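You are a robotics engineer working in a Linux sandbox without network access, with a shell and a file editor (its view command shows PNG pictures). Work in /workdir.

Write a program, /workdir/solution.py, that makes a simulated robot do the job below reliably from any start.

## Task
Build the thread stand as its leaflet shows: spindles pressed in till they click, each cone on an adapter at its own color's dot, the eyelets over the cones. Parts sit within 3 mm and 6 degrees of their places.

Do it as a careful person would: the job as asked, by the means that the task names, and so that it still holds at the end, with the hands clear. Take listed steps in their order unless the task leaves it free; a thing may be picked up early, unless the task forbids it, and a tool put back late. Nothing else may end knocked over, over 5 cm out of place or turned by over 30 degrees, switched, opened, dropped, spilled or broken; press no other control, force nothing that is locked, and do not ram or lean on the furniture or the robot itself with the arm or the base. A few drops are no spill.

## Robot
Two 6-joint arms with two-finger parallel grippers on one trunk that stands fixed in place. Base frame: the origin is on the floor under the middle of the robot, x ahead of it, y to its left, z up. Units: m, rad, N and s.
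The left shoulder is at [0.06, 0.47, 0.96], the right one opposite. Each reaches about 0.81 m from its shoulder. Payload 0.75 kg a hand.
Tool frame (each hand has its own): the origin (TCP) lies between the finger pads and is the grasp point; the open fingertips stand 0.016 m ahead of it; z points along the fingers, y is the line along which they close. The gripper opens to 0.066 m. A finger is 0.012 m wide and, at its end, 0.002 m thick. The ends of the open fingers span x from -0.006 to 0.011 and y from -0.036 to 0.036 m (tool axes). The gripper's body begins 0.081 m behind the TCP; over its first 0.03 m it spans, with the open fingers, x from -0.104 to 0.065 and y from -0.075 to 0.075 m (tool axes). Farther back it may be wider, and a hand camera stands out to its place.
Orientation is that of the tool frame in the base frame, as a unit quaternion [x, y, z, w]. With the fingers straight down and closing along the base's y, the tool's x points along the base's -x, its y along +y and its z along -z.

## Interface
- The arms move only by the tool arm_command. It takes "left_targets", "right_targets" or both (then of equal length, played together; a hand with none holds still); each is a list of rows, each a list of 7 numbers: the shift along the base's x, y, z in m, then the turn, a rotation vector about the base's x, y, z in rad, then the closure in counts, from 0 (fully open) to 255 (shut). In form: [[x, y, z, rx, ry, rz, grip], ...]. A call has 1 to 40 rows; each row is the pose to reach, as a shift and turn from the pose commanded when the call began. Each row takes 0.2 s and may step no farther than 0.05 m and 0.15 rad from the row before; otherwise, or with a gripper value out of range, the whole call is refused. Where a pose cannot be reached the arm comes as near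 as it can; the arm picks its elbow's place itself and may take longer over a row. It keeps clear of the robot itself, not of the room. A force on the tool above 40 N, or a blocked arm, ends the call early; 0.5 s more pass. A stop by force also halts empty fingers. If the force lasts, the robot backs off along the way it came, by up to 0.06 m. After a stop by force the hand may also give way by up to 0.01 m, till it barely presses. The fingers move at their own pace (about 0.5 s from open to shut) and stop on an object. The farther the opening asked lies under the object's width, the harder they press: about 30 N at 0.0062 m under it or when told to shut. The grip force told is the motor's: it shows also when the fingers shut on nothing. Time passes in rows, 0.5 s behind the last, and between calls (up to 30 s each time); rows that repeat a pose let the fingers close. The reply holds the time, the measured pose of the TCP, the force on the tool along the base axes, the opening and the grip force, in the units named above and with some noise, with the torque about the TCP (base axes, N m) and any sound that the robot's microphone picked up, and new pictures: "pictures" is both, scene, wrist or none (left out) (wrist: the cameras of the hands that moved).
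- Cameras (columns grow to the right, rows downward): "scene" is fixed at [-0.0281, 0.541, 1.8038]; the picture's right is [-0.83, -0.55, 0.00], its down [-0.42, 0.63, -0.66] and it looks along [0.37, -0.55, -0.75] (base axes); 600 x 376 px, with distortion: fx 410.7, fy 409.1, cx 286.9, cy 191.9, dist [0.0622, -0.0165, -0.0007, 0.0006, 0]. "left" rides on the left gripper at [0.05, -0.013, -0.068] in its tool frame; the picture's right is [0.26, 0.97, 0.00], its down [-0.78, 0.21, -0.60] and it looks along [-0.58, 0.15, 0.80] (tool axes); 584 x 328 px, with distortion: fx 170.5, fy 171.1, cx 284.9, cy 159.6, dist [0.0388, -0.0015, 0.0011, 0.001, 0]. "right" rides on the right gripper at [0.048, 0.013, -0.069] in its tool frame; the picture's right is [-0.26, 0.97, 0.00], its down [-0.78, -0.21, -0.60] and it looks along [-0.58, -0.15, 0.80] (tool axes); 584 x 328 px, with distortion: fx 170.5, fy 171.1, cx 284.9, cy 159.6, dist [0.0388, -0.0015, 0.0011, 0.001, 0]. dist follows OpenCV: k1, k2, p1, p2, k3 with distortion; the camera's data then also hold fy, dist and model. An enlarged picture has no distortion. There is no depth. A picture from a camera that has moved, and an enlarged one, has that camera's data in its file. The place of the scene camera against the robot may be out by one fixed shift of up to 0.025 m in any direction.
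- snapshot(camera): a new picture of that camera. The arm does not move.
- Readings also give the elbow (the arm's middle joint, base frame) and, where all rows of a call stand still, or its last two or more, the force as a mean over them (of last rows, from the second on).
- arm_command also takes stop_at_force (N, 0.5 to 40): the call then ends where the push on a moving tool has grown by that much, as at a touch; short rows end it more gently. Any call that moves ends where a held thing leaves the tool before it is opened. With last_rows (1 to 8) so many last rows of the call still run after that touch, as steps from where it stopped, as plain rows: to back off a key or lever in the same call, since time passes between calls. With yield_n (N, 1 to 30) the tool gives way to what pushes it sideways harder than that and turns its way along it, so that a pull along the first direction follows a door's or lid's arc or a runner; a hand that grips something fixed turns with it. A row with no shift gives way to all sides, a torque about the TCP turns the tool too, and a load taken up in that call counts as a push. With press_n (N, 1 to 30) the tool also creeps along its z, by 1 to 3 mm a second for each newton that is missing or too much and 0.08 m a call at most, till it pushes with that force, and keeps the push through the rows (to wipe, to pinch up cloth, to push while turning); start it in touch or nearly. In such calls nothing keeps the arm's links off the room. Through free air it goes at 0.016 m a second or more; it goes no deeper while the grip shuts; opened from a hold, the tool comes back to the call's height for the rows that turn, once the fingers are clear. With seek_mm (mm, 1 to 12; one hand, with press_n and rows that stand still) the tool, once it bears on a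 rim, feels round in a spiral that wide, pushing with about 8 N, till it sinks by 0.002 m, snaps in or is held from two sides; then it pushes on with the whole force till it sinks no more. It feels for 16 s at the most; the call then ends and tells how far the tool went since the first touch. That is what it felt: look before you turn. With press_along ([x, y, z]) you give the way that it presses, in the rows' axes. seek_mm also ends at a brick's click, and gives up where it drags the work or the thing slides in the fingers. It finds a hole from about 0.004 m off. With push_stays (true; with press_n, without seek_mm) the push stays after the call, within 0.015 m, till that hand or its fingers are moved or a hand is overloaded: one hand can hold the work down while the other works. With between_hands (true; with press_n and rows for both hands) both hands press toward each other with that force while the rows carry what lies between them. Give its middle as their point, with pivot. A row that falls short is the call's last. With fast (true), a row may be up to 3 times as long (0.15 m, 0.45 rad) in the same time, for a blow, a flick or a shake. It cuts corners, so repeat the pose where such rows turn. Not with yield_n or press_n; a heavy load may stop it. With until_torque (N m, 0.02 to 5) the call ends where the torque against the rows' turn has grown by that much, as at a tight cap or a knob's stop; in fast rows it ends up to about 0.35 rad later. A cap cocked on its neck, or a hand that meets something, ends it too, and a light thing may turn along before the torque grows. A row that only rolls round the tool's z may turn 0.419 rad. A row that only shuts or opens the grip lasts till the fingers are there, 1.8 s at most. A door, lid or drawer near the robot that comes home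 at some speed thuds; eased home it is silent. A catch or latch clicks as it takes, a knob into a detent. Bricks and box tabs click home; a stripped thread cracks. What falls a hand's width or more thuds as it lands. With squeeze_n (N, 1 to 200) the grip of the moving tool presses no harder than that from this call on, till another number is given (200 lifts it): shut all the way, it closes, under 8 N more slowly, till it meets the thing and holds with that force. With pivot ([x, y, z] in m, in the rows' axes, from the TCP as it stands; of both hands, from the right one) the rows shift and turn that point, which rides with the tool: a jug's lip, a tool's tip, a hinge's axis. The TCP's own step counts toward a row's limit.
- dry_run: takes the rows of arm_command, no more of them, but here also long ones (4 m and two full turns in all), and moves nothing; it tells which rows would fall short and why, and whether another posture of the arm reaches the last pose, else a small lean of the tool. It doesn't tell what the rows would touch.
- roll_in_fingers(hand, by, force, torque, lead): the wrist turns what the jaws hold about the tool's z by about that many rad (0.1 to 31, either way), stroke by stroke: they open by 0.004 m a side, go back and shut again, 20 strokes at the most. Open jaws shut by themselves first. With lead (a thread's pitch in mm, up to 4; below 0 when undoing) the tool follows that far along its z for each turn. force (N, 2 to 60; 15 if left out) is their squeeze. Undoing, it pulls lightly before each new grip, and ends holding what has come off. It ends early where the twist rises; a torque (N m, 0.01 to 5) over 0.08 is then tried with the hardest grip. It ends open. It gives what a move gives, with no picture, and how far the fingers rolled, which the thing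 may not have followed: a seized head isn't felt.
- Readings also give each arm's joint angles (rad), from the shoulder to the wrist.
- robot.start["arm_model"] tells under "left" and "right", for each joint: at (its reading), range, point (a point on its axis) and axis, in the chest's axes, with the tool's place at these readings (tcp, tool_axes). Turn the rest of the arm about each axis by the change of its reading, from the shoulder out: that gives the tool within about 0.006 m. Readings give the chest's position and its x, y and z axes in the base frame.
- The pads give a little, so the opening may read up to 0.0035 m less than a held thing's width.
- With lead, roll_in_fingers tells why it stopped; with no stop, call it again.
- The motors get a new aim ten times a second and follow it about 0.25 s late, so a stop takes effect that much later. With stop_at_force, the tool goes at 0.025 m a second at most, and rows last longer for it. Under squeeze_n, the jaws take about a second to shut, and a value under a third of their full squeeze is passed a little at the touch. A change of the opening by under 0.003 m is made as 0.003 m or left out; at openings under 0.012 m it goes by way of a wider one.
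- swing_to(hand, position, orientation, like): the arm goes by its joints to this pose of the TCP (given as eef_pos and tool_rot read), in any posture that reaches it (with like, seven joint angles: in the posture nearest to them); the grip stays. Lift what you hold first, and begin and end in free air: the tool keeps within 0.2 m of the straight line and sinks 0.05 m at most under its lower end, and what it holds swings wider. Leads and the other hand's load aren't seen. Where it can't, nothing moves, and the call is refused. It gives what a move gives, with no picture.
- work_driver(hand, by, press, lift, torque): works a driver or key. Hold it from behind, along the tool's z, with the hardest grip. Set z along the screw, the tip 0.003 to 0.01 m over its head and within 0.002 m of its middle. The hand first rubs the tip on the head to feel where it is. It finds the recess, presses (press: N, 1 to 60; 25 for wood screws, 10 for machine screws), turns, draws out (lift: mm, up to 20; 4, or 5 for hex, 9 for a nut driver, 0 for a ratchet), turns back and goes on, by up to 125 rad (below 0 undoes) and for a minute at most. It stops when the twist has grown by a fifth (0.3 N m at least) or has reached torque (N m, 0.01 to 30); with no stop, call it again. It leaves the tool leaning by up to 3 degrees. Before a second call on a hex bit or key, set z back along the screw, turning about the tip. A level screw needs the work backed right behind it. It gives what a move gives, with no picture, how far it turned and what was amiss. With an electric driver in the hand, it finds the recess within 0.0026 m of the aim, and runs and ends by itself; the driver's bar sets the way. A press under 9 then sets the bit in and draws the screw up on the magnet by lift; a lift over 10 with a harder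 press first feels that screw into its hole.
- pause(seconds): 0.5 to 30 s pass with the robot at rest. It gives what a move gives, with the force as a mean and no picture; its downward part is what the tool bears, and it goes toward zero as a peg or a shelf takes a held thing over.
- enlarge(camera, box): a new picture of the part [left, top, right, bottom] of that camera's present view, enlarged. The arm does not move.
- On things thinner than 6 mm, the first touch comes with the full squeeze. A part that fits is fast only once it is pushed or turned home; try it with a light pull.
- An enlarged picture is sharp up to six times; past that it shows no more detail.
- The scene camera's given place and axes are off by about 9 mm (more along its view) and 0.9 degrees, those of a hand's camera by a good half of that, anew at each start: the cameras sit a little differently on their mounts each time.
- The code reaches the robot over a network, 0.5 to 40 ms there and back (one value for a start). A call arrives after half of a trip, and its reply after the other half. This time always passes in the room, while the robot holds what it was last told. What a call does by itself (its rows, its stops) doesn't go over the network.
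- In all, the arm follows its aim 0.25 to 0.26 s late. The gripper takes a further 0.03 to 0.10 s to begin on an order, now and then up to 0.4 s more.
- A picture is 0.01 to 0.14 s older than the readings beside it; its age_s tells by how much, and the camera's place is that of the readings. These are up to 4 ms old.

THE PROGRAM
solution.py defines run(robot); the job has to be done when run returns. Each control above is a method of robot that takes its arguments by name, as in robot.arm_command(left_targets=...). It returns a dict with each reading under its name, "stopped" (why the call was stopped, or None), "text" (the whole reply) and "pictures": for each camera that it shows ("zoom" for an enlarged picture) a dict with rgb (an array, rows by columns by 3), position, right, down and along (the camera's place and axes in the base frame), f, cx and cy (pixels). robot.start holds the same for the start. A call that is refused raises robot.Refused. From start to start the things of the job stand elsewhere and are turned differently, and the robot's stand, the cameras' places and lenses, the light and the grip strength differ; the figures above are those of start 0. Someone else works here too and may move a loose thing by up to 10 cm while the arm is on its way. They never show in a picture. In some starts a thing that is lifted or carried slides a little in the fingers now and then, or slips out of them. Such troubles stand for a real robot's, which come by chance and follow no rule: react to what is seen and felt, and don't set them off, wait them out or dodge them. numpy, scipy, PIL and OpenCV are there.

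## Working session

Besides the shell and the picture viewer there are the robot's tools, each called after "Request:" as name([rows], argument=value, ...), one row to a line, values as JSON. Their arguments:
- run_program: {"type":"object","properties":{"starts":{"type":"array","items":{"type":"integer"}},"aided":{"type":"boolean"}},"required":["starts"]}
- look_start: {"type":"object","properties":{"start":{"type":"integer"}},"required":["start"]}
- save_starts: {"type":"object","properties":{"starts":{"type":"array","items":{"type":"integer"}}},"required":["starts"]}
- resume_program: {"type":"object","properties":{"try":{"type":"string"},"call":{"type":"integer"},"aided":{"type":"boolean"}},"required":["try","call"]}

Start 0 reads:
t: 0.0
left_eef_pos: [0.3003, 0.4699, 1.1558]
left_tool_rot: [0.001, 1.0, 0.0, -0.009]
left_force: [-0.3, -0.4, 0.2]
left_ft_torque: [0.0, 0.02, 0.01]
left_grip_width: 0.0659
left_gripper_force: 0.0
left_joint angles: [0.0, -0.332, 0.0, 1.59, 0.0, 1.902, -0.002]
left_elbow: [0.0181, 0.47, 1.2631]
right_eef_pos: [0.2882, -0.2062, 1.1484]
right_tool_rot: [-0.001, 1.0, -0.007, -0.007]
right_force: [-0.6, 0.5, 1.2]
right_ft_torque: [0.0, 0.0, -0.02]
right_grip_width: 0.0659
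right_gripper_force: 0.1
right_joint angles: [0.857, 0.023, 0.0, 1.244, 0.002, 1.895, 0.855]
right_elbow: [0.1039, -0.4199, 1.2591]
chest position: [-0.0, -0.0001, 0.96]
chest axes: [[1.0, 0.0, 0.0], [0.0, 1.0, 0.0], [0.0, 0.0, 1.0]]
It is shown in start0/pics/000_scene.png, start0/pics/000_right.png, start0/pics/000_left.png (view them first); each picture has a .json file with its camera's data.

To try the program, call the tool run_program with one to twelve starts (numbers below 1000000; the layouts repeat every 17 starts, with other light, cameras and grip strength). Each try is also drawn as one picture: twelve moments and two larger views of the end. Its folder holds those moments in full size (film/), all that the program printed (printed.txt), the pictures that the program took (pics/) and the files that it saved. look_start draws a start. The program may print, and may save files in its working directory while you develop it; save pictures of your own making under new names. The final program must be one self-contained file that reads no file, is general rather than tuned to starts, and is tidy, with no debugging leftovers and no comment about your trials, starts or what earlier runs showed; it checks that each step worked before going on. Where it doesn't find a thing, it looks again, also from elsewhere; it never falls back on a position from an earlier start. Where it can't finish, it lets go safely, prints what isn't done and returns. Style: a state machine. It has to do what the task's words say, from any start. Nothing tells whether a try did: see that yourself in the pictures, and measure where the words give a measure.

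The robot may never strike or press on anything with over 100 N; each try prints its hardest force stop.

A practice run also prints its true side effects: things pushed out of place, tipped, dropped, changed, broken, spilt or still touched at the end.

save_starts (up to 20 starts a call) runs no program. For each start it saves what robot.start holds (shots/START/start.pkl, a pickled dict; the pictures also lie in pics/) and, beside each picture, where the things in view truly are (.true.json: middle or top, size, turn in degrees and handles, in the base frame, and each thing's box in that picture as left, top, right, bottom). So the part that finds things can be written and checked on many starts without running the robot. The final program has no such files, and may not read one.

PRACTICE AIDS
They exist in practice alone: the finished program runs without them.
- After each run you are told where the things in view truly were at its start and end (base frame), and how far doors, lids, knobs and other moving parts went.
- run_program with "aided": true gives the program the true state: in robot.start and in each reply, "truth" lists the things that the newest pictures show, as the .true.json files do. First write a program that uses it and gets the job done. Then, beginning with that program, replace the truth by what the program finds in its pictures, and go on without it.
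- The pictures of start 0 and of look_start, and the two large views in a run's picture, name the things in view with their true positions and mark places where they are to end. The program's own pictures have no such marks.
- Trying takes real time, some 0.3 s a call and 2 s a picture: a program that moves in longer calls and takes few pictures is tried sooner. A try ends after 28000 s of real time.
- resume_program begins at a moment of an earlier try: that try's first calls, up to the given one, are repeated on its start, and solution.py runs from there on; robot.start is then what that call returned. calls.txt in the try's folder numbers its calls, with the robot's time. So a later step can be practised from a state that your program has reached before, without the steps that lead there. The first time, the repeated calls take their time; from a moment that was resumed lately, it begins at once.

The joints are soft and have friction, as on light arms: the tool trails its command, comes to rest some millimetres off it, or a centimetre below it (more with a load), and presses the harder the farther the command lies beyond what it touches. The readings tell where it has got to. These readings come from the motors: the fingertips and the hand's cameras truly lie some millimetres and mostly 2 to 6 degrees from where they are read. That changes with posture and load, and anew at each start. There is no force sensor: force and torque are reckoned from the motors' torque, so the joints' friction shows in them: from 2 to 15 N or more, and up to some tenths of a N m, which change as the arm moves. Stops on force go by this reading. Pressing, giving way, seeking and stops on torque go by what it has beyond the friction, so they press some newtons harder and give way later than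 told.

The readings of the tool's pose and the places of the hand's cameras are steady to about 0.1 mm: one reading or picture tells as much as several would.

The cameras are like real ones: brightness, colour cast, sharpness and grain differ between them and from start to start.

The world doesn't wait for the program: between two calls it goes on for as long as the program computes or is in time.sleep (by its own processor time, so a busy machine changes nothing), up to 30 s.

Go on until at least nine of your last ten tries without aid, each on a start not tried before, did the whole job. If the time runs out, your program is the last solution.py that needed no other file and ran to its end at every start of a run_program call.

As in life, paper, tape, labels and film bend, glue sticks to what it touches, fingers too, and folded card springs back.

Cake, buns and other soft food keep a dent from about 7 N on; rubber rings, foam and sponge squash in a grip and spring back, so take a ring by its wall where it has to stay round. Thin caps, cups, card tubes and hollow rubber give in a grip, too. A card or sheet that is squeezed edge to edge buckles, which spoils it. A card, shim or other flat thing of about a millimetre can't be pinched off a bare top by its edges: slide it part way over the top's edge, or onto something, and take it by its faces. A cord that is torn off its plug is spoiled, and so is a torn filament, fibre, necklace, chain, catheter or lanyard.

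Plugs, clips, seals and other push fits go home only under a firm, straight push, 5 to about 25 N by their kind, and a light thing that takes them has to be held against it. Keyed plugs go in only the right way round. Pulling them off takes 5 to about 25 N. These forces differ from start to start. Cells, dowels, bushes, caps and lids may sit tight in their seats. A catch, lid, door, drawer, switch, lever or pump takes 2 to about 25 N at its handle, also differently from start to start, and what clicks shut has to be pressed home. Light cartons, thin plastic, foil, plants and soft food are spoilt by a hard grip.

```bash
cd /workdir; ls -laR . | head -50; for f in start0/pics/*.json; do echo $f; cat $f; echo; done; nproc; free -g; python3 --version
```

```text
.:
total 16
drwxr-xr-x  4 agent agent 4096 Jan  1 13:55 .
drwxr-xr-x 22 root  root  4096 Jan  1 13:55 ..
drwxr-xr-x  2 agent agent 4096 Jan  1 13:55 pics
drwxr-xr-x  3 agent agent 4096 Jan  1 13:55 start0

./pics:
total 8
drwxr-xr-x 2 agent agent 4096 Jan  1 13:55 .
drwxr-xr-x 4 agent agent 4096 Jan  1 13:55 ..

./start0:
total 12
drwxr-xr-x 3 agent agent 4096 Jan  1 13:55 .
drwxr-xr-x 4 agent agent 4096 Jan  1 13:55 ..
drwxr-xr-x 2 agent agent 4096 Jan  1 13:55 pics

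./start0/pics:
total 928
drwxr-xr-x 2 agent agent   4096 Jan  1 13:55 .
drwxr-xr-x 3 agent agent   4096 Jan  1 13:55 ..
-rw-r--r-- 1 agent agent    274 Jan  1  1970 000_left.json
-rw-r--r-- 1 agent agent 276624 Jan  1  1970 000_left.png
-rw-r--r-- 1 agent agent    276 Jan  1  1970 000_right.json
-rw-r--r-- 1 agent agent 314151 Jan  1  1970 000_right.png
-rw-r--r-- 1 agent agent    277 Jan  1  1970 000_scene.json
-rw-r--r-- 1 agent agent 335464 Jan  1  1970 000_scene.png
start0/pics/000_left.json
{"position": [0.2503, 0.4564, 1.225], "right": [-0.2552, 0.9668, 0.0033], "down": [0.7861, 0.2056, 0.5828], "along": [0.5629, 0.1514, -0.8126], "f": 170.5, "cx": 284.9, "cy": 159.6, "fy": 171.1, "dist": [0.0388, -0.0015, 0.0011, 0.001, 0], "model": "radial", "age_s": 0.033}
start0/pics/000_right.json
{"position": [0.2429, -0.1925, 1.2198], "right": [0.2539, 0.967, -0.0183], "down": [0.7845, -0.1948, 0.5888], "along": [0.5658, -0.1639, -0.8081], "f": 170.5, "cx": 284.9, "cy": 159.6, "fy": 171.1, "dist": [0.0388, -0.0015, 0.0011, 0.001, 0], "model": "radial", "age_s": 0.04}
start0/pics/000_scene.json
{"position": [-0.0281, 0.541, 1.8038], "right": [-0.8321, -0.5547, 0.0], "down": [-0.4168, 0.6252, -0.6599], "along": [0.366, -0.5491, -0.7514], "f": 410.7, "cx": 286.9, "cy": 191.9, "fy": 409.1, "dist": [0.0622, -0.0165, -0.0007, 0.0006, 0], "model": "radial", "age_s": 0.065}
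2
               total        used        free      shared  buff/cache   available
Mem:               3           0           3           0           0           3
Swap:              0           0           0
Python 3.13.15
```

View /workdir/start0/pics/000_scene.png

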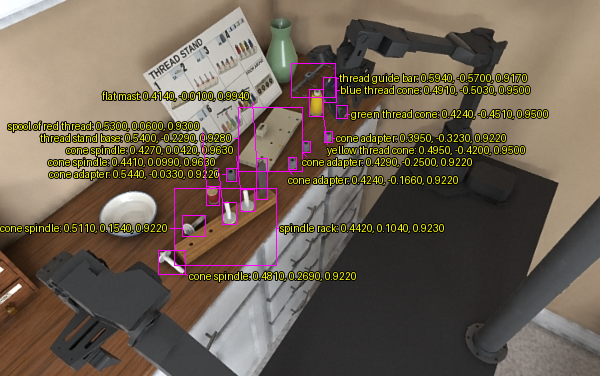

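View /workdir/start0/pics/000_right.png

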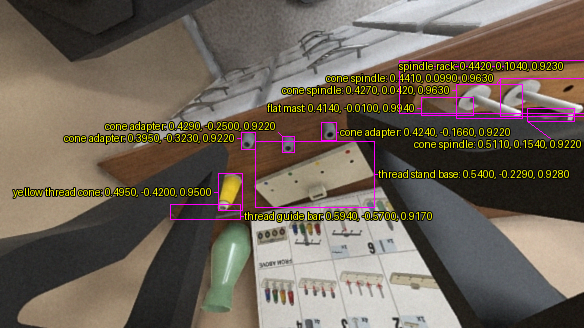

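View /workdir/start0/pics/000_left.png

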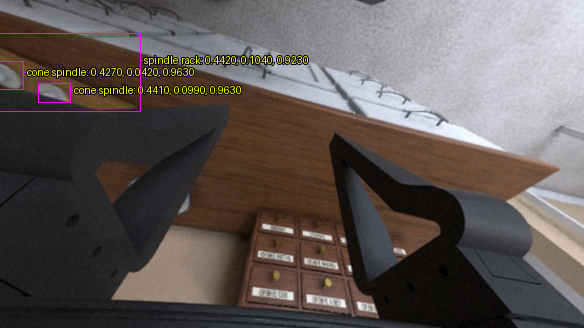

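Request:
save_starts(starts=[0,1,2,3,4,5,6,7,8,9,10,11,12,13,14,15,16])

```text
shots/0: start.pkl, pics/000_scene.true.json, pics/000_right.true.json, pics/000_left.true.json
shots/1: start.pkl, pics/000_scene.true.json, pics/000_right.true.json, pics/000_left.true.json
shots/2: start.pkl, pics/000_scene.true.json, pics/000_right.true.json, pics/000_left.true.json
shots/3: start.pkl, pics/000_scene.true.json, pics/000_right.true.json, pics/000_left.true.json
shots/4: start.pkl, pics/000_scene.true.json, pics/000_right.true.json, pics/000_left.true.json
shots/5: start.pkl, pics/000_scene.true.json, pics/000_right.true.json, pics/000_left.true.json
shots/6: start.pkl, pics/000_scene.true.json, pics/000_right.true.json, pics/000_left.true.json
shots/7: start.pkl, pics/000_scene.true.json, pics/000_right.true.json, pics/000_left.true.json
shots/8: start.pkl, pics/000_scene.true.json, pics/000_right.true.json, pics/000_left.true.json
shots/9: start.pkl, pics/000_scene.true.json, pics/000_right.true.json, pics/000_left.true.json
shots/10: start.pkl, pics/000_scene.true.json, pics/000_right.true.json, pics/000_left.true.json
shots/11: start.pkl, pics/000_scene.true.json, pics/000_right.true.json, pics/000_left.true.json
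shots/12: start.pkl, pics/000_scene.true.json, pics/000_right.true.json, pics/000_left.true.json
shots/13: start.pkl, pics/000_scene.true.json, pics/000_right.true.json, pics/000_left.true.json
shots/14: start.pkl, pics/000_scene.true.json, pics/000_right.true.json, pics/000_left.true.json
shots/15: start.pkl, pics/000_scene.true.json, pics/000_right.true.json, pics/000_left.true.json
shots/16: start.pkl, pics/000_scene.true.json, pics/000_right.true.json, pics/000_left.true.json
```

Request:
look_start(start=1)

```text
t: 0.0
left_eef_pos: [0.2785, 0.0802, 1.1229]
left_tool_rot: [0.002, 1.0, 0.01, -0.005]
left_force: [0.3, 0.8, -0.9]
left_ft_torque: [-0.01, -0.01, 0.0]
left_grip_width: 0.0659
left_gripper_force: 0.1
left_joint angles: [1.059, 0.401, 0.0, 0.794, 0.0, 1.969, 1.056]
left_elbow: [0.144, 0.32, 1.2131]
right_eef_pos: [0.3077, -0.1751, 1.1238]
right_tool_rot: [-0.002, 1.0, -0.008, -0.006]
right_force: [0.4, 0.1, -0.6]
right_ft_torque: [-0.04, -0.01, 0.0]
right_grip_width: 0.0659
right_gripper_force: 0.1
right_joint angles: [0.873, 0.131, 0.0, 1.19, 0.0, 1.84, 0.867]
right_elbow: [0.1229, -0.3949, 1.2499]
chest position: [-0.0001, 0.0001, 0.9599]
chest axes: [[1.0, 0.0, 0.0], [0.0, 1.0, 0.0], [0.0, 0.0, 1.0]]
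pictures: runs/002_start1/pics/000_scene.png, runs/002_start1/pics/000_right.png, runs/002_start1/pics/000_left.png
```

```bash
cd /workdir; ls shots/0 shots/0/pics; cat shots/0/pics/000_scene.true.json; echo; python3 -c "
import pickle,pprint
s=pickle.load(open('shots/0/start.pkl','rb'))
for k,v in s.items():
    if k=='pictures':
        for c,p in v.items(): print(c,{a:(b if a!='rgb' else b.shape) for a,b in p.items()})
    else: print(k, repr(v))
"; pip list 2>/dev/null
```

```text
shots/0:
pics
start.pkl

shots/0/pics:
000_left.json
000_left.png
000_left.true.json
000_right.json
000_right.png
000_right.true.json
000_scene.json
000_scene.png
000_scene.true.json
{"time_s": 0.0, "things": [{"name": "thread stand base", "centre": [0.54, -0.229, 0.928], "size": [0.264, 0.1, 0.038], "yaw": -80.0, "tilt": 0, "foot_top_z": [0.909, 0.947], "box": [238, 107, 302, 171]}, {"name": "cone adapter", "centre": [0.544, -0.033, 0.922], "size": [0.025, 0.025, 0.026], "yaw": -39.0, "tilt": 0, "foot_top_z": [0.909, 0.935], "box": [226, 168, 236, 181]}, {"name": "cone adapter", "centre": [0.424, -0.166, 0.922], "size": [0.025, 0.025, 0.026], "yaw": 99.0, "tilt": 0, "foot_top_z": [0.909, 0.935], "box": [288, 157, 296, 169]}, {"name": "yellow thread cone", "centre": [0.495, -0.42, 0.95], "size": [0.046, 0.046, 0.082], "yaw": -93.0, "tilt": 0, "foot_top_z": [0.909, 0.991], "box": [309, 89, 323, 116]}, {"name": "cone adapter", "centre": [0.429, -0.25, 0.922], "size": [0.025, 0.025, 0.026], "yaw": 44.0, "tilt": 0, "foot_top_z": [0.909, 0.935], "box": [302, 141, 310, 152]}, {"name": "green thread cone", "centre": [0.424, -0.451, 0.95], "size": [0.046, 0.046, 0.082], "yaw": 1.0, "tilt": 0, "foot_top_z": [0.909, 0.991], "box": [336, 105, 347, 118]}, {"name": "cone adapter", "centre": [0.395, -0.323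, 0.922], "size": [0.025, 0.025, 0.026], "yaw": -99.0, "tilt": 0, "foot_top_z": [0.909, 0.935], "box": [324, 131, 332, 142]}, {"name": "blue thread cone", "centre": [0.491, -0.503, 0.95], "size": [0.046, 0.046, 0.082], "yaw": -83.0, "tilt": 0, "foot_top_z": [0.909, 0.991], "box": [323, 77, 336, 102]}, {"name": "flat mast", "centre": [0.414, -0.01, 0.994], "size": [0.024, 0.008, 0.158], "yaw": -104.0, "tilt": 0, "foot_top_z": [0.915, 1.073], "box": [256, 158, 267, 199]}, {"name": "thread guide bar", "centre": [0.594, -0.57, 0.917], "size": [0.21, 0.063, 0.016], "yaw": -92.0, "tilt": 0, "foot_top_z": [0.909, 0.925], "box": [291, 63, 335, 97]}, {"name": "cone spindle", "centre": [0.481, 0.269, 0.922], "size": [0.036, 0.036, 0.075], "yaw": 104.0, "tilt": 102, "foot_top_z": [0.889, 0.954], "box": [158, 250, 185, 274]}, {"name": "cone spindle", "centre": [0.511, 0.154, 0.922], "size": [0.036, 0.036, 0.075], "yaw": -130.0, "tilt": 102, "foot_top_z": [0.893, 0.95], "box": [182, 215, 205, 236]}, {"name": "cone spindle", "centre": [0.441, 0.099, 0.963], "size": [0.036, 0.036, 0.075], "yaw": -104.0, "tilt": 0, "foot_top_z": [0.926, 1.001], "box": [222, 202, 236, 224]}, {"name": "cone spindle", "centre": [0.427, 0.042, 0.963], "size": [0.036, 0.036, 0.075], "yaw": -104.0, "tilt": 0, "foot_top_z": [0.926, 1.001], "box": [240, 189, 254, 211]}, {"name": "spindle rack", "centre": [0.442, 0.104, 0.923], "size": [0.29, 0.048, 0.028], "yaw": -104.0, "tilt": 0, "foot_top_z": [0.909, 0.937], "box": [174, 188, 276, 265]}, {"name": "spool of red thread", "centre": [0.53, 0.06, 0.93], "size": [0.029, 0.028, 0.042], "yaw": 90.0, "tilt": 0, "foot_top_z": [0.909, 0.951], "box": [206, 186, 219, 205]}]}
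stopped None
text 't: 0.0\nleft_eef_pos: [0.3003, 0.4699, 1.1558]\nleft_tool_rot: [0.001, 1.0, 0.0, -0.009]\nleft_force: [-0.3, -0.4, 0.2]\nleft_ft_torque: [0.0, 0.02, 0.01]\nleft_grip_width: 0.0659\nleft_gripper_force: 0.0\nleft_joint angles: [0.0, -0.332, 0.0, 1.59, 0.0, 1.902, -0.002]\nleft_elbow: [0.0181, 0.47, 1.2631]\nright_eef_pos: [0.2882, -0.2062, 1.1484]\nright_tool_rot: [-0.001, 1.0, -0.007, -0.007]\nright_force: [-0.6, 0.5, 1.2]\nright_ft_torque: [0.0, 0.0, -0.02]\nright_grip_width: 0.0659\nright_gripper_force: 0.1\nright_joint angles: [0.857, 0.023, 0.0, 1.244, 0.002, 1.895, 0.855]\nright_elbow: [0.1039, -0.4199, 1.2591]\nchest position: [-0.0, -0.0001, 0.96]\nchest axes: [[1.0, 0.0, 0.0], [0.0, 1.0, 0.0], [0.0, 0.0, 1.0]]'
t 0.0
left_eef_pos [0.3003, 0.4699, 1.1558]
left_tool_rot [0.001, 1.0, 0.0, -0.009]
left_force [-0.3, -0.4, 0.2]
left_ft_torque [0.0, 0.02, 0.01]
left_grip_width 0.0659
left_gripper_force 0.0
left_joint angles [0.0, -0.332, 0.0, 1.59, 0.0, 1.902, -0.002]
left_elbow [0.0181, 0.47, 1.2631]
right_eef_pos [0.2882, -0.2062, 1.1484]
right_tool_rot [-0.001, 1.0, -0.007, -0.007]
right_force [-0.6, 0.5, 1.2]
right_ft_torque [0.0, 0.0, -0.02]
right_grip_width 0.0659
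right_gripper_force 0.1
right_joint angles [0.857, 0.023, 0.0, 1.244, 0.002, 1.895, 0.855]
right_elbow [0.1039, -0.4199, 1.2591]
chest position [-0.0, -0.0001, 0.96]
chest axes [[1.0, 0.0, 0.0], [0.0, 1.0, 0.0], [0.0, 0.0, 1.0]]
scene {'position': array([-0.0281,  0.541 ,  1.8038]), 'right': array([-0.8321, -0.5547,  0.    ]), 'down': array([-0.4168,  0.6252, -0.6599]), 'along': array([ 0.366 , -0.5491, -0.7514]), 'f': 410.7, 'cx': 286.9, 'cy': 191.9, 'fy': 409.1, 'dist': array([ 0.0622, -0.0165, -0.0007,  0.0006,  0.    ]), 'model': 'radial', 'age_s': 0.065, 'rgb': (376, 600, 3)}
right {'position': array([ 0.2429, -0.1925,  1.2198]), 'right': array([ 0.2539,  0.967 , -0.0183]), 'down': array([ 0.7845, -0.1948,  0.5888]), 'along': array([ 0.5658, -0.1639, -0.8081]), 'f': 170.5, 'cx': 284.9, 'cy': 159.6, 'fy': 171.1, 'dist': array([ 0.0388, -0.0015,  0.0011,  0.001 ,  0.    ]), 'model': 'radial', 'age_s': 0.04, 'rgb': (328, 584, 3)}
left {'position': array([0.2503, 0.4564, 1.225 ]), 'right': array([-0.2552,  0.9668,  0.0033]), 'down': array([0.7861, 0.2056, 0.5828]), 'along': array([ 0.5629,  0.1514, -0.8126]), 'f': 170.5, 'cx': 284.9, 'cy': 159.6, 'fy': 171.1, 'dist': array([ 0.0388, -0.0015,  0.0011,  0.001 ,  0.    ]), 'model': 'radial', 'age_s': 0.033, 'rgb': (328, 584, 3)}
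arm_model {'left': {'at': [0.0, -0.33231, 0.0, 1.58965, 0.00017, 1.90223, -0.00175], 'range': [[-3.05433, 3.05433], [-1.81514, 1.22173], [0.0, 0.0], [0.03491, 3.10669], [-3.05433, 3.05433], [-1.8326, 2.19911], [-3.05433, 3.05433]], 'point': [[0.06, 0.47, -0.0481], [0.06, 0.47, 0.0], [0.06, 0.47, 0.0], [0.0184, 0.47, 0.303], [0.2087, 0.47, 0.3647], [0.3038, 0.47, 0.3955], [0.3019, 0.47, 0.2908]], 'axis': [[0.0, 0.0, -1.0], [0.0, 1.0, 0.0], [0.0, 0.0, 0.0], [0.0, 1.0, 0.0], [-0.9512, 0.0, -0.3084], [0.0001, 1.0, -0.0002], [0.018, 0.0002, 0.9998]], 'slides': [False, False, False, False, False, False, False], 'tcp': [0.3003, 0.4699, 0.1958], 'tool_axes': [[-0.9999, 0.0011, 0.0172], [0.0011, 1.0, -0.0003], [-0.0172, -0.0002, -0.9999]]}, 'right': {'at': [0.85678, 0.02339, 0.0, 1.24372, 0.00192, 1.89473, 0.85504], 'range': [[-3.05433, 3.05433], [-1.81514, 1.22173], [0.0, 0.0], [0.03491, 3.10669], [-3.05433, 3.05433], [-1.8326, 2.19911], [-3.05433, 3.05433]], 'point': [[0.06, -0.47, -0.048], [0.06, -0.47, 0.0], [0.06, -0.47, 0.0], [0.1036, -0.4197, 0.2985], [0.2286, -0.2755, 0.3583], [0.2911, -0.2034, 0.3882], [0.2895, -0.2049, 0.2835]], 'axis': [[0.0, 0.0, 1.0], [-0.7557, 0.6549, 0.0], [0.0, 0.0, 0.0], [-0.7557, 0.6549, 0.0], [0.625, 0.7211, 0.299], [-0.7561, 0.6545, 0.0019], [-0.0148, -0.0142, -0.9998]], 'slides': [False, False, False, False, False, False, False], 'tcp': [0.2882, -0.2062, 0.1885], 'tool_axes': [[-0.9999, -0.0014, 0.014], [-0.0016, 0.9999, -0.0141], [-0.014, -0.0142, -0.9998]]}}
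```

View /workdir/runs/002_start1/pics/000_scene.png

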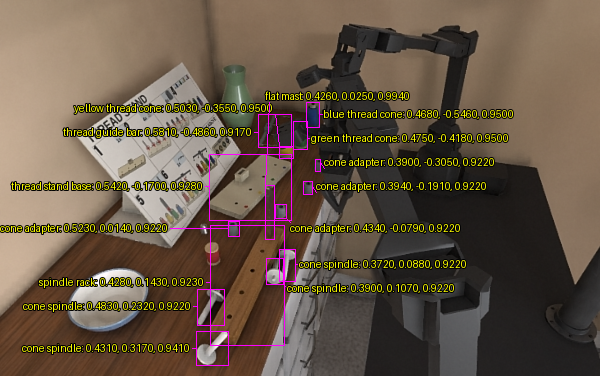

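```bash
cd /workdir; cat > lst.py <<'E'
import json,sys,pickle
for s in range(17):
    T={}
    for c in ['scene','left','right']:
        for t in json.load(open(f'shots/{s}/pics/000_{c}.true.json'))['things']:
            T[(t['name'],tuple(t['centre']))]=t
    st=pickle.load(open(f'shots/{s}/start.pkl','rb'))
    print('== start',s,'L',st['left_eef_pos'],'R',st['right_eef_pos'],'cam',st['pictures']['scene']['position'], st['pictures']['scene']['f'],st['pictures']['left']['f'])
    for k in sorted(T):
        t=T[k]
        print('  ',t['name'],t['centre'],t['size'] if s<2 or 'spool' in t['name'] or 'cone' not in t['name'] else '',t['yaw'],t['tilt'],{a:b for a,b in t.items() if a not in('name','centre','size','yaw','tilt','box','foot_top_z')} or '')
E
python3 lst.py | head -150; python3 -c "
import pickle,cv2,numpy as np
ims=[pickle.load(open(f'shots/{s}/start.pkl','rb'))['pictures']['scene']['rgb'] for s in range(17)]
print([i.shape for i in ims])
import os; os.makedirs('v',exist_ok=True)
for k in range(3):
    g=ims[k*6:k*6+6]
    while len(g)<6:g.append(np.zeros_like(ims[0]))
    m=np.vstack([np.hstack(g[:3]),np.hstack(g[3:])])
    cv2.imwrite(f'v/m{k}.png',m[...,::-1])
"
```

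```text
== start 0 L [0.3003, 0.4699, 1.1558] R [0.2882, -0.2062, 1.1484] cam [-0.0281  0.541   1.8038] 410.7 170.5
   blue thread cone [0.491, -0.503, 0.95] [0.046, 0.046, 0.082] -83.0 0 
   cone adapter [0.395, -0.323, 0.922] [0.025, 0.025, 0.026] -99.0 0 
   cone adapter [0.424, -0.166, 0.922] [0.025, 0.025, 0.026] 99.0 0 
   cone adapter [0.429, -0.25, 0.922] [0.025, 0.025, 0.026] 44.0 0 
   cone adapter [0.544, -0.033, 0.922] [0.025, 0.025, 0.026] -39.0 0 
   cone spindle [0.427, 0.042, 0.963] [0.036, 0.036, 0.075] -104.0 0 
   cone spindle [0.441, 0.099, 0.963] [0.036, 0.036, 0.075] -104.0 0 
   cone spindle [0.481, 0.269, 0.922] [0.036, 0.036, 0.075] 104.0 102 
   cone spindle [0.511, 0.154, 0.922] [0.036, 0.036, 0.075] -130.0 102 
   flat mast [0.414, -0.01, 0.994] [0.024, 0.008, 0.158] -104.0 0 
   green thread cone [0.424, -0.451, 0.95] [0.046, 0.046, 0.082] 1.0 0 
   spindle rack [0.442, 0.104, 0.923] [0.29, 0.048, 0.028] -104.0 0 
   spool of red thread [0.53, 0.06, 0.93] [0.029, 0.028, 0.042] 90.0 0 
   thread guide bar [0.594, -0.57, 0.917] [0.21, 0.063, 0.016] -92.0 0 
   thread stand base [0.54, -0.229, 0.928] [0.264, 0.1, 0.038] -80.0 0 
   yellow thread cone [0.495, -0.42, 0.95] [0.046, 0.046, 0.082] -93.0 0 
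== start 1 L [0.2785, 0.0802, 1.1229] R [0.3077, -0.1751, 1.1238] cam [0.1965 0.6732 1.5882] 413.9 170.5
   blue thread cone [0.468, -0.546, 0.95] [0.046, 0.046, 0.082] 144.0 0 
   cone adapter [0.39, -0.305, 0.922] [0.025, 0.025, 0.026] -101.0 0 
   cone adapter [0.394, -0.191, 0.922] [0.025, 0.025, 0.026] -69.0 0 
   cone adapter [0.434, -0.079, 0.922] [0.025, 0.025, 0.026] -108.0 0 
   cone adapter [0.523, 0.014, 0.922] [0.025, 0.025, 0.026] 115.0 0 
   cone spindle [0.372, 0.088, 0.922] [0.036, 0.036, 0.075] 56.0 102 
   cone spindle [0.39, 0.107, 0.922] [0.036, 0.036, 0.075] -33.0 102 
   cone spindle [0.431, 0.317, 0.941] [0.036, 0.036, 0.075] 69.0 37 
   cone spindle [0.483, 0.232, 0.922] [0.036, 0.036, 0.075] 126.0 102 
   flat mast [0.426, 0.025, 0.994] [0.024, 0.008, 0.158] -91.0 0 
   green thread cone [0.475, -0.418, 0.95] [0.046, 0.046, 0.082] 5.0 0 
   red thread cone [0.398, -0.437, 0.95] [0.046, 0.046, 0.082] 126.0 0 
   spindle rack [0.428, 0.143, 0.923] [0.29, 0.048, 0.028] -91.0 0 
   thread guide bar [0.581, -0.486, 0.917] [0.21, 0.063, 0.016] -86.0 0 
   thread stand base [0.542, -0.17, 0.928] [0.264, 0.1, 0.038] -102.0 0 
   yellow thread cone [0.503, -0.355, 0.95] [0.046, 0.046, 0.082] -90.0 0 
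== start 2 L [0.3965, 0.4715, 1.1177] R [0.3503, -0.3159, 1.1247] cam [0.0218 0.3998 1.881 ] 513.3 170.5
   blue thread cone [0.503, -0.485, 0.95]  153.0 0 
   cone adapter [0.402, -0.078, 0.922]  47.0 0 
   cone adapter [0.415, -0.135, 0.922]  -108.0 0 
   cone adapter [0.42, -0.282, 0.922]  -129.0 0 
   cone adapter [0.431, -0.212, 0.922]  117.0 0 
   cone spindle [0.43, 0.189, 0.963]  -92.0 0 
   cone spindle [0.477, 0.142, 0.934]  -27.0 71 
   cone spindle [0.492, 0.186, 0.922]  -44.0 102 
   cone spindle [0.508, 0.096, 0.922]  -18.0 102 
   flat mast [0.425, 0.019, 0.994] [0.024, 0.008, 0.158] -92.0 0 
   green thread cone [0.428, -0.418, 0.95]  83.0 0 
   pin dish [0.66, 0.28, 0.93] [0.14, 0.133, 0.042] 90.0 0 
   red thread cone [0.412, -0.542, 0.95]  -87.0 0 
   thread guide bar [0.597, -0.437, 0.917] [0.21, 0.063, 0.016] -91.0 0 
   thread stand base [0.541, -0.176, 0.928] [0.264, 0.1, 0.038] -99.0 0 
   yellow thread cone [0.506, -0.363, 0.95]  -65.0 0 
== start 3 L [0.3002, 0.4702, 1.1592] R [0.2821, -0.2148, 1.1644] cam [-0.0067  0.6688  1.6364] 453.7 170.5
   blue thread cone [0.456, -0.5, 0.95]  -174.0 0 
   cone adapter [0.329, -0.337, 0.922]  -67.0 0 
   cone adapter [0.34, -0.169, 0.922]  45.0 0 
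   cone adapter [0.353, -0.032, 0.922]  -10.0 0 
   cone adapter [0.377, -0.327, 0.922]  -7.0 0 
   cone spindle [0.39, 0.2, 0.963]  -91.0 0 
   cone spindle [0.428, 0.291, 0.922]  37.0 102 
   cone spindle [0.43, 0.013, 0.922]  71.0 102 
   cone spindle [0.435, 0.154, 0.935]  4.0 70 
   flat mast [0.386, 0.03, 0.994] [0.024, 0.008, 0.158] -91.0 0 
   green thread cone [0.333, -0.468, 0.95]  -147.0 0 
   red thread cone [0.383, -0.574, 0.95]  101.0 0 
   spindle rack [0.389, 0.148, 0.923] [0.29, 0.048, 0.028] -91.0 0 
   thread guide bar [0.537, -0.445, 0.917] [0.21, 0.063, 0.016] -90.0 0 
   thread stand base [0.477, -0.184, 0.928] [0.264, 0.1, 0.038] -91.0 0 
   yellow thread cone [0.436, -0.39, 0.95]  -93.0 0 
== start 4 L [0.3964, 0.4713, 1.1166] R [0.2943, -0.1973, 1.1237] cam [-0.0626  0.3936  1.8219] 513.3 170.5
   blue thread cone [0.482, -0.563, 0.95]  98.0 0 
   cone adapter [0.41, -0.177, 0.922]  -119.0 0 
   cone adapter [0.416, -0.244, 0.922]  -5.0 0 
   cone adapter [0.42, -0.046, 0.922]  164.0 0 
   cone adapter [0.423, -0.124, 0.922]  42.0 0 
   cone spindle [0.433, 0.018, 0.922]  -170.0 102 
   cone spindle [0.45, 0.139, 0.922]  -124.0 102 
   cone spindle [0.477, 0.289, 0.963]  -83.0 0 
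   cone spindle [0.573, 0.151, 0.922]  -20.0 102 
   flat mast [0.506, 0.063, 0.994] [0.024, 0.008, 0.158] -83.0 0 
   green thread cone [0.408, -0.351, 0.95]  59.0 0 
   red thread cone [0.399, -0.44, 0.95]  140.0 0 
   spindle rack [0.491, 0.18, 0.923] [0.29, 0.048, 0.028] -83.0 0 
   thread guide bar [0.586, -0.445, 0.917] [0.21, 0.063, 0.016] -90.0 0 
   thread stand base [0.528, -0.176, 0.928] [0.264, 0.1, 0.038] -95.0 0 
   yellow thread cone [0.489, -0.404, 0.95]  -149.0 0 
== start 5 L [0.2819, 0.0685, 1.1223] R [0.2872, -0.2075, 1.1582] cam [0.0975 0.7135 1.9803] 513.3 170.5
   blue thread cone [0.56, -0.508, 0.95]  -68.0 0 
   cone adapter [0.462, -0.2, 0.922]  -3.0 0 
   cone adapter [0.47, -0.152, 0.922]  -99.0 0 
   cone adapter [0.48, -0.251, 0.922]  -98.0 0 
   cone adapter [0.484, -0.054, 0.922]  112.0 0 
   cone spindle [0.456, 0.118, 0.934]  -158.0 72 
   cone spindle [0.478, 0.224, 0.963]  -79.0 0 
   cone spindle [0.517, 0.26, 0.935]  -24.0 71 
   cone spindle [0.548, 0.02, 0.922]  163.0 102 
   flat mast [0.51, 0.057, 0.994] [0.024, 0.008, 0.158] -79.0 0 
   green thread cone [0.436, -0.32, 0.95]  142.0 0 
   red thread cone [0.479, -0.47, 0.95]  -81.0 0 
   spindle rack [0.488, 0.173, 0.923] [0.29, 0.048, 0.028] -79.0 0 
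   thread guide bar [0.636, -0.445, 0.917] [0.21, 0.063, 0.016] -90.0 0 
   thread stand base [0.57, -0.19, 0.928] [0.264, 0.1, 0.038] -90.0 0 
   yellow thread cone [0.531, -0.395, 0.95]  -63.0 0 
== start 6 L [0.3004, 0.4699, 1.156] R [0.29, -0.3021, 1.1821] cam [-0.2196  0.4485  1.7721] 513.3 170.5
   blue thread cone [0.378, -0.644, 0.95]  -169.0 0 
   cone adapter [0.354, -0.286, 0.922]  -113.0 0 
   cone adapter [0.373, -0.211, 0.922]  -44.0 0 
   cone adapter [0.381, -0.155, 0.922]  173.0 0 
   cone adapter [0.4, -0.3, 0.922]  -83.0 0 
   cone spindle [0.328, -0.033, 0.922]  170.0 102 
   cone spindle [0.336, 0.017, 0.922]  -120.0 102 
   cone spindle [0.416, 0.047, 0.935]  -10.0 70 
   cone spindle [0.421, 0.19, 0.922]  -161.0 102 
   flat mast [0.375, -0.078, 0.994] [0.024, 0.008, 0.158] -90.0 0 
   green thread cone [0.369, -0.432, 0.95]  17.0 0 
   red thread cone [0.379, -0.547, 0.95]  -4.0 0 
[(376, 600, 3), (376, 600, 3), (376, 600, 3), (376, 600, 3), (376, 600, 3), (376, 600, 3), (376, 600, 3), (376, 600, 3), (376, 600, 3), (376, 600, 3), (376, 600, 3), (376, 600, 3), (376, 600, 3), (376, 600, 3), (376, 600, 3), (376, 600, 3), (376, 600, 3)]Traceback (most recent call last):
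  File "/workdir/lst.py", line 11, in <module>
    print('  ',t['name'],t['centre'],t['size'] if s<2 or 'spool' in t['name'] or 'cone' not in t['name'] else '',t['yaw'],t['tilt'],{a:b for a,b in t.items() if a not in('name','centre','size','yaw','tilt','box','foot_top_z')} or '')
                                     ~^^^^^^^^
KeyError: 'size'
```

View /workdir/v/m0.png

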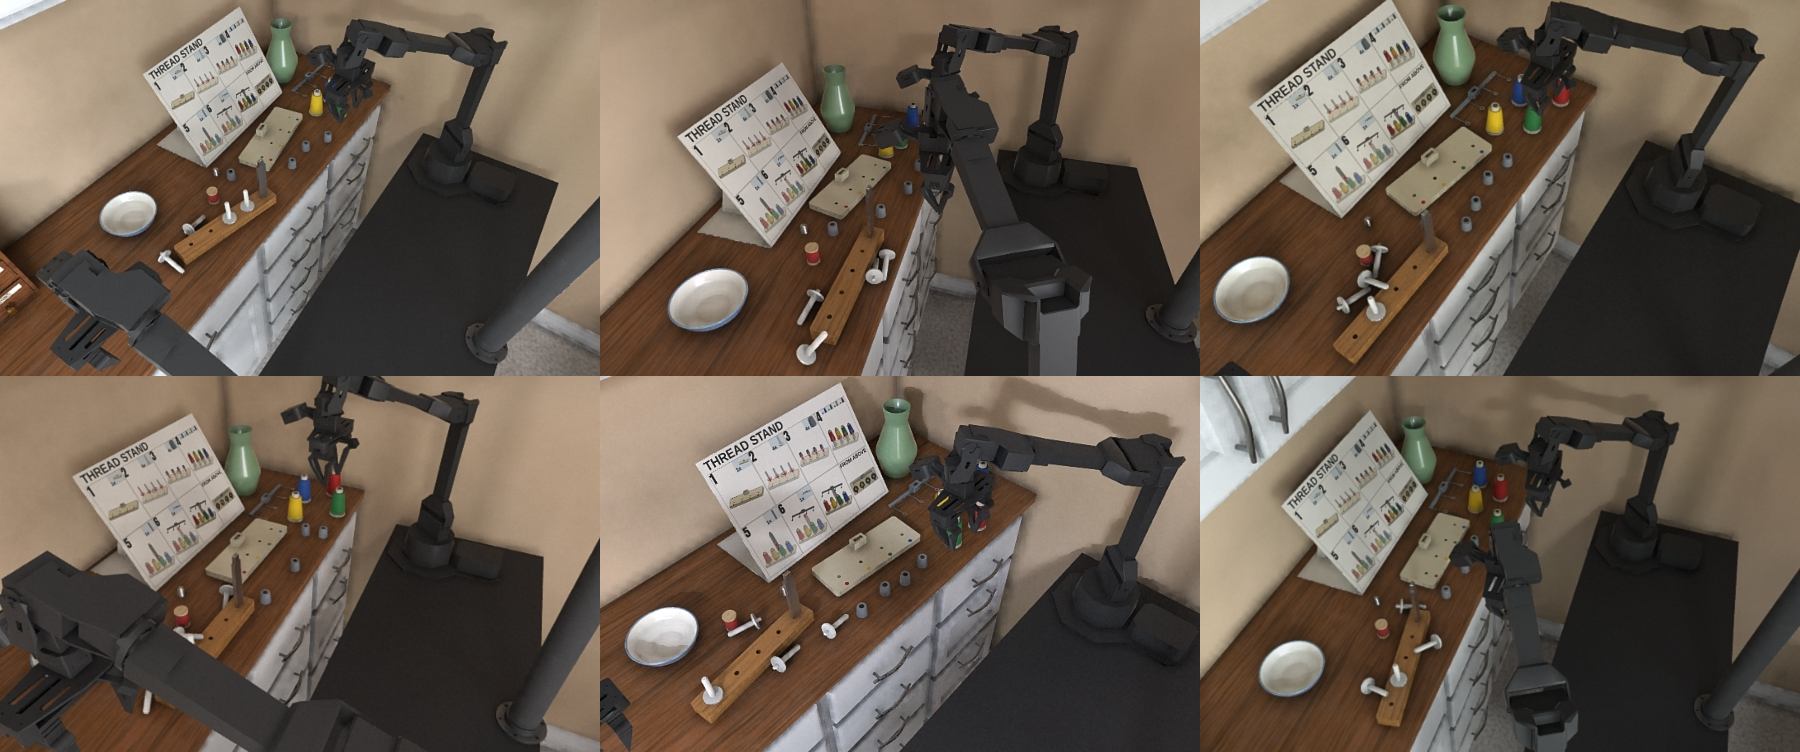

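```bash
cd /workdir; cat > lst.py <<'E'
import json,sys,pickle
for s in range(6,17):
    T={}
    for c in ['scene','left','right']:
        for t in json.load(open(f'shots/{s}/pics/000_{c}.true.json'))['things']:
            T[(t['name'],tuple(t.get('centre',())))]=t
    st=pickle.load(open(f'shots/{s}/start.pkl','rb'))
    print('== start',s,'L',st['left_eef_pos'],'R',st['right_eef_pos'],'cam',st['pictures']['scene']['position'], st['pictures']['scene']['f'],st['pictures']['left']['f'])
    d={}
    for k in sorted(T):
        t=T[k]
        if 'centre' not in t: print(t); continue
        n=t['name']
        if 'thread cone' in n: n='cone'
        d.setdefault(n,[]).append(tuple(t['centre'][:2] if n in('cone','cone adapter') else t['centre'])+(() if n in('cone','cone adapter') else (t.get('yaw'),t.get('tilt'))))
    for n in d: print('  ',n,*d[n])
E
python3 lst.py
```

```text
== start 6 L [0.3004, 0.4699, 1.156] R [0.29, -0.3021, 1.1821] cam [-0.2196  0.4485  1.7721] 513.3 170.5
   cone (0.378, -0.644) (0.369, -0.432) (0.379, -0.547) (0.45, -0.513)
   cone adapter (0.354, -0.286) (0.373, -0.211) (0.381, -0.155) (0.4, -0.3)
   cone spindle (0.328, -0.033, 0.922, 170.0, 102) (0.336, 0.017, 0.922, -120.0, 102) (0.416, 0.047, 0.935, -10.0, 70) (0.421, 0.19, 0.922, -161.0, 102)
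   flat mast (0.375, -0.078, 0.994, -90.0, 0)
   red thread drawer (0.717, 0.493, 1.086, None, None)
   thread guide bar (0.535, -0.569, 0.917, -93.0, 0)
   thread stand base (0.509, -0.286, 0.928, -99.0, 0)
== start 7 L [0.2806, 0.0738, 1.1226] R [0.28, -0.2171, 1.124] cam [ 8.0000e-04 -3.1780e-01  2.3027e+00] 513.3 170.5
   cone (0.509, -0.528) (0.402, -0.413) (0.426, -0.5) (0.488, -0.384)
   cone adapter (0.432, -0.213) (0.432, -0.085) (0.437, -0.293) (0.438, -0.142)
   cone spindle (0.43, 0.229, 0.963, -96.0, 0) (0.458, 0.032, 0.922, 146.0, 102) (0.459, 0.101, 0.922, -46.0, 102) (0.482, 0.316, 0.922, 12.0, 102)
   flat mast (0.412, 0.06, 0.994, -96.0, 0)
   spindle rack (0.424, 0.177, 0.923, -96.0, 0)
   thread guide bar (0.587, -0.445, 0.917, -90.0, 0)
   thread stand base (0.534, -0.19, 0.928, -93.0, 0)
== start 8 L [0.3962, 0.469, 1.1181] R [0.3362, -0.3919, 1.1251] cam [-0.0608  0.6717  2.1972] 513.3 170.5
   cone (0.438, -0.525) (0.368, -0.428) (0.347, -0.526) (0.442, -0.456)
   cone adapter (0.335, -0.141) (0.337, -0.351) (0.349, -0.304) (0.4, -0.233)
   cone spindle (0.33, 0.115, 0.935, 168.0, 70) (0.409, 0.095, 0.937, 8.0, 60) (0.432, -0.078, 0.922, -131.0, 102) (0.47, 0.199, 0.922, -63.0, 102)
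   flat mast (0.375, -0.028, 0.994, -90.0, 0)
   red thread drawer (0.716, 0.543, 1.086, None, None)
   thread guide bar (0.542, -0.578, 0.917, 90.0, 0)
   thread stand base (0.5, -0.253, 0.928, -83.0, 0)
== start 9 L [0.2789, 0.0782, 1.1226] R [0.2908, -0.2023, 1.1238] cam [0.2061 0.4227 1.7815] 369.2 170.5
   cone (0.539, -0.561) (0.449, -0.357) (0.427, -0.526) (0.539, -0.408)
   cone adapter (0.437, -0.211) (0.438, -0.162) (0.447, -0.082) (0.452, -0.281)
   cone spindle (0.421, 0.294, 0.92, -156.0, 105) (0.474, 0.179, 0.963, -82.0, 0) (0.482, 0.121, 0.963, -82.0, 0) (0.489, 0.064, 0.963, -82.0, 0)
   flat mast (0.496, 0.01, 0.994, -82.0, 0)
   spindle rack (0.481, 0.127, 0.923, -82.0, 0)
   thread guide bar (0.634, -0.441, 0.917, -94.0, 0)
   thread stand base (0.548, -0.171, 0.928, -93.0, 0)
== start 10 L [0.3002, 0.4696, 1.163] R [0.2879, -0.3044, 1.1676] cam [-0.1805  0.5799  1.6019] 513.3 170.5
   cone (0.414, -0.559) (0.362, -0.488) (0.376, -0.653) (0.437, -0.463)
   cone adapter (0.343, -0.288) (0.343, -0.178) (0.344, -0.11) (0.348, -0.386)
   cone spindle (0.35, 0.183, 0.922, -169.0, 102) (0.371, 0.022, 0.963, -98.0, 0) (0.38, 0.079, 0.963, -98.0, 0) (0.455, 0.233, 0.922, -57.0, 102)
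   flat mast (0.363, -0.032, 0.994, -98.0, 0)
   red thread drawer (0.717, 0.493, 1.086, None, None)
   thread guide bar (0.511, -0.52, 0.917, -89.0, 0)
   thread stand base (0.466, -0.262, 0.928, -96.0, 0)
== start 11 L [0.2845, 0.0578, 1.1222] R [0.2802, -0.2166, 1.1238] cam [ 0.1916 -0.1677  2.0402] 513.3 170.5
   cone (0.469, -0.439) (0.401, -0.416) (0.417, -0.527) (0.496, -0.355)
   cone adapter (0.37, -0.272) (0.408, -0.062) (0.412, -0.216) (0.424, -0.298)
   cone spindle (0.394, 0.164, 0.922, 157.0, 102) (0.464, 0.36, 0.922, 128.0, 102) (0.513, 0.203, 0.922, -46.0, 102) (0.522, 0.141, 0.922, 48.0, 102)
   flat mast (0.429, 0.066, 0.994, -106.0, 0)
   spindle rack (0.461, 0.179, 0.923, -106.0, 0)
   thread guide bar (0.593, -0.458, 0.917, -90.0, 0)
   thread stand base (0.526, -0.162, 0.928, -95.0, 0)
== start 12 L [0.3965, 0.4716, 1.1181] R [0.314, -0.2771, 1.1247] cam [0.1639 0.6887 1.7   ] 400.5 170.5
   cone (0.56, -0.539) (0.452, -0.442) (0.492, -0.603) (0.535, -0.429)
   cone adapter (0.463, -0.359) (0.467, -0.274) (0.469, -0.189) (0.483, -0.081)
   cone spindle (0.436, 0.209, 0.922, -5.0, 102) (0.483, 0.074, 0.963, -87.0, 0) (0.51, 0.279, 0.922, 83.0, 102) (0.524, 0.155, 0.934, 6.0, 72)
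   flat mast (0.485, 0.02, 0.994, -87.0, 0)
   spindle rack (0.479, 0.138, 0.923, -87.0, 0)
   thread guide bar (0.634, -0.508, 0.917, -89.0, 0)
   thread stand base (0.577, -0.201, 0.928, -92.0, 0)
== start 13 L [0.3962, 0.4696, 1.1183] R [0.3177, -0.2725, 1.1244] cam [0.0642 0.423  1.9161] 513.3 170.5
   cone (0.428, -0.547) (0.418, -0.421) (0.503, -0.439)
   cone adapter (0.387, -0.2) (0.389, -0.345) (0.392, -0.123) (0.4, -0.259)
   cone spindle (0.393, 0.125, 0.963, -89.0, 0) (0.431, 0.043, 0.922, -138.0, 102) (0.437, -0.015, 0.935, 3.0, 70) (0.529, 0.196, 0.922, 59.0, 102)
   flat mast (0.396, -0.045, 0.994, -89.0, 0)
   red thread drawer (0.767, 0.543, 1.086, None, None)
   thread guide bar (0.596, -0.52, 0.917, -90.0, 0)
   thread stand base (0.501, -0.235, 0.928, -97.0, 0)
   yellow thread drawer (0.767, 0.543, 1.013, None, None)
== start 14 L [0.3964, 0.4703, 1.1185] R [0.3435, -0.3562, 1.1246] cam [-0.114   0.6184  1.6622] 513.3 170.5
   cone (0.436, -0.598) (0.353, -0.388) (0.397, -0.533) (0.44, -0.411)
   cone adapter (0.389, -0.111) (0.392, -0.186) (0.415, -0.249) (0.418, -0.34)
   cone spindle (0.359, 0.149, 0.963, -87.0, 0) (0.365, 0.033, 0.963, -87.0, 0) (0.431, 0.252, 0.922, 143.0, 102) (0.438, 0.045, 0.922, 32.0, 102)
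   flat mast (0.368, -0.021, 0.994, -87.0, 0)
   red thread drawer (0.716, 0.543, 1.086, None, None)
   thread guide bar (0.528, -0.502, 0.917, -88.0, 0)
   thread stand base (0.513, -0.215, 0.928, -94.0, 0)
== start 15 L [0.3962, 0.4685, 1.1188] R [0.3505, -0.2963, 1.1244] cam [-0.1856  0.6466  2.1137] 513.3 170.5
   cone (0.425, -0.495) (0.362, -0.331) (0.34, -0.456) (0.458, -0.403)
   cone adapter (0.323, -0.042) (0.338, -0.178) (0.353, -0.243) (0.391, -0.149)
   cone spindle (0.308, 0.131, 0.922, 179.0, 102) (0.331, 0.212, 0.922, -159.0, 102) (0.4, 0.017, 0.922, -138.0, 102) (0.424, 0.295, 0.922, 177.0, 102)
   flat mast (0.365, 0.025, 0.994, -92.0, 0)
   red thread drawer (0.717, 0.593, 1.086, None, None)
   thread guide bar (0.536, -0.445, 0.917, -90.0, 0)
   thread stand base (0.499, -0.165, 0.928, -86.0, 0)
== start 16 L [0.3002, 0.4699, 1.1563] R [0.3043, -0.2873, 1.1476] cam [-0.3222  0.5721  2.1014] 513.3 170.5
   cone (0.461, -0.5) (0.365, -0.448) (0.357, -0.533) (0.444, -0.402)
   cone adapter (0.336, -0.155) (0.355, -0.288) (0.36, -0.062) (0.42, -0.224)
   cone spindle (0.339, -0.015, 0.922, 71.0, 102) (0.357, 0.224, 0.922, -143.0, 102) (0.401, 0.192, 0.963, -85.0, 0) (0.407, 0.135, 0.963, -85.0, 0)
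   flat mast (0.417, 0.023, 0.994, -85.0, 0)
   thread guide bar (0.542, -0.519, 0.917, -92.0, 0)
   thread stand base (0.512, -0.216, 0.928, -87.0, 0)
   thread stand leaflet (0.694, -0.24, 1.042, -90.0, 0)
```

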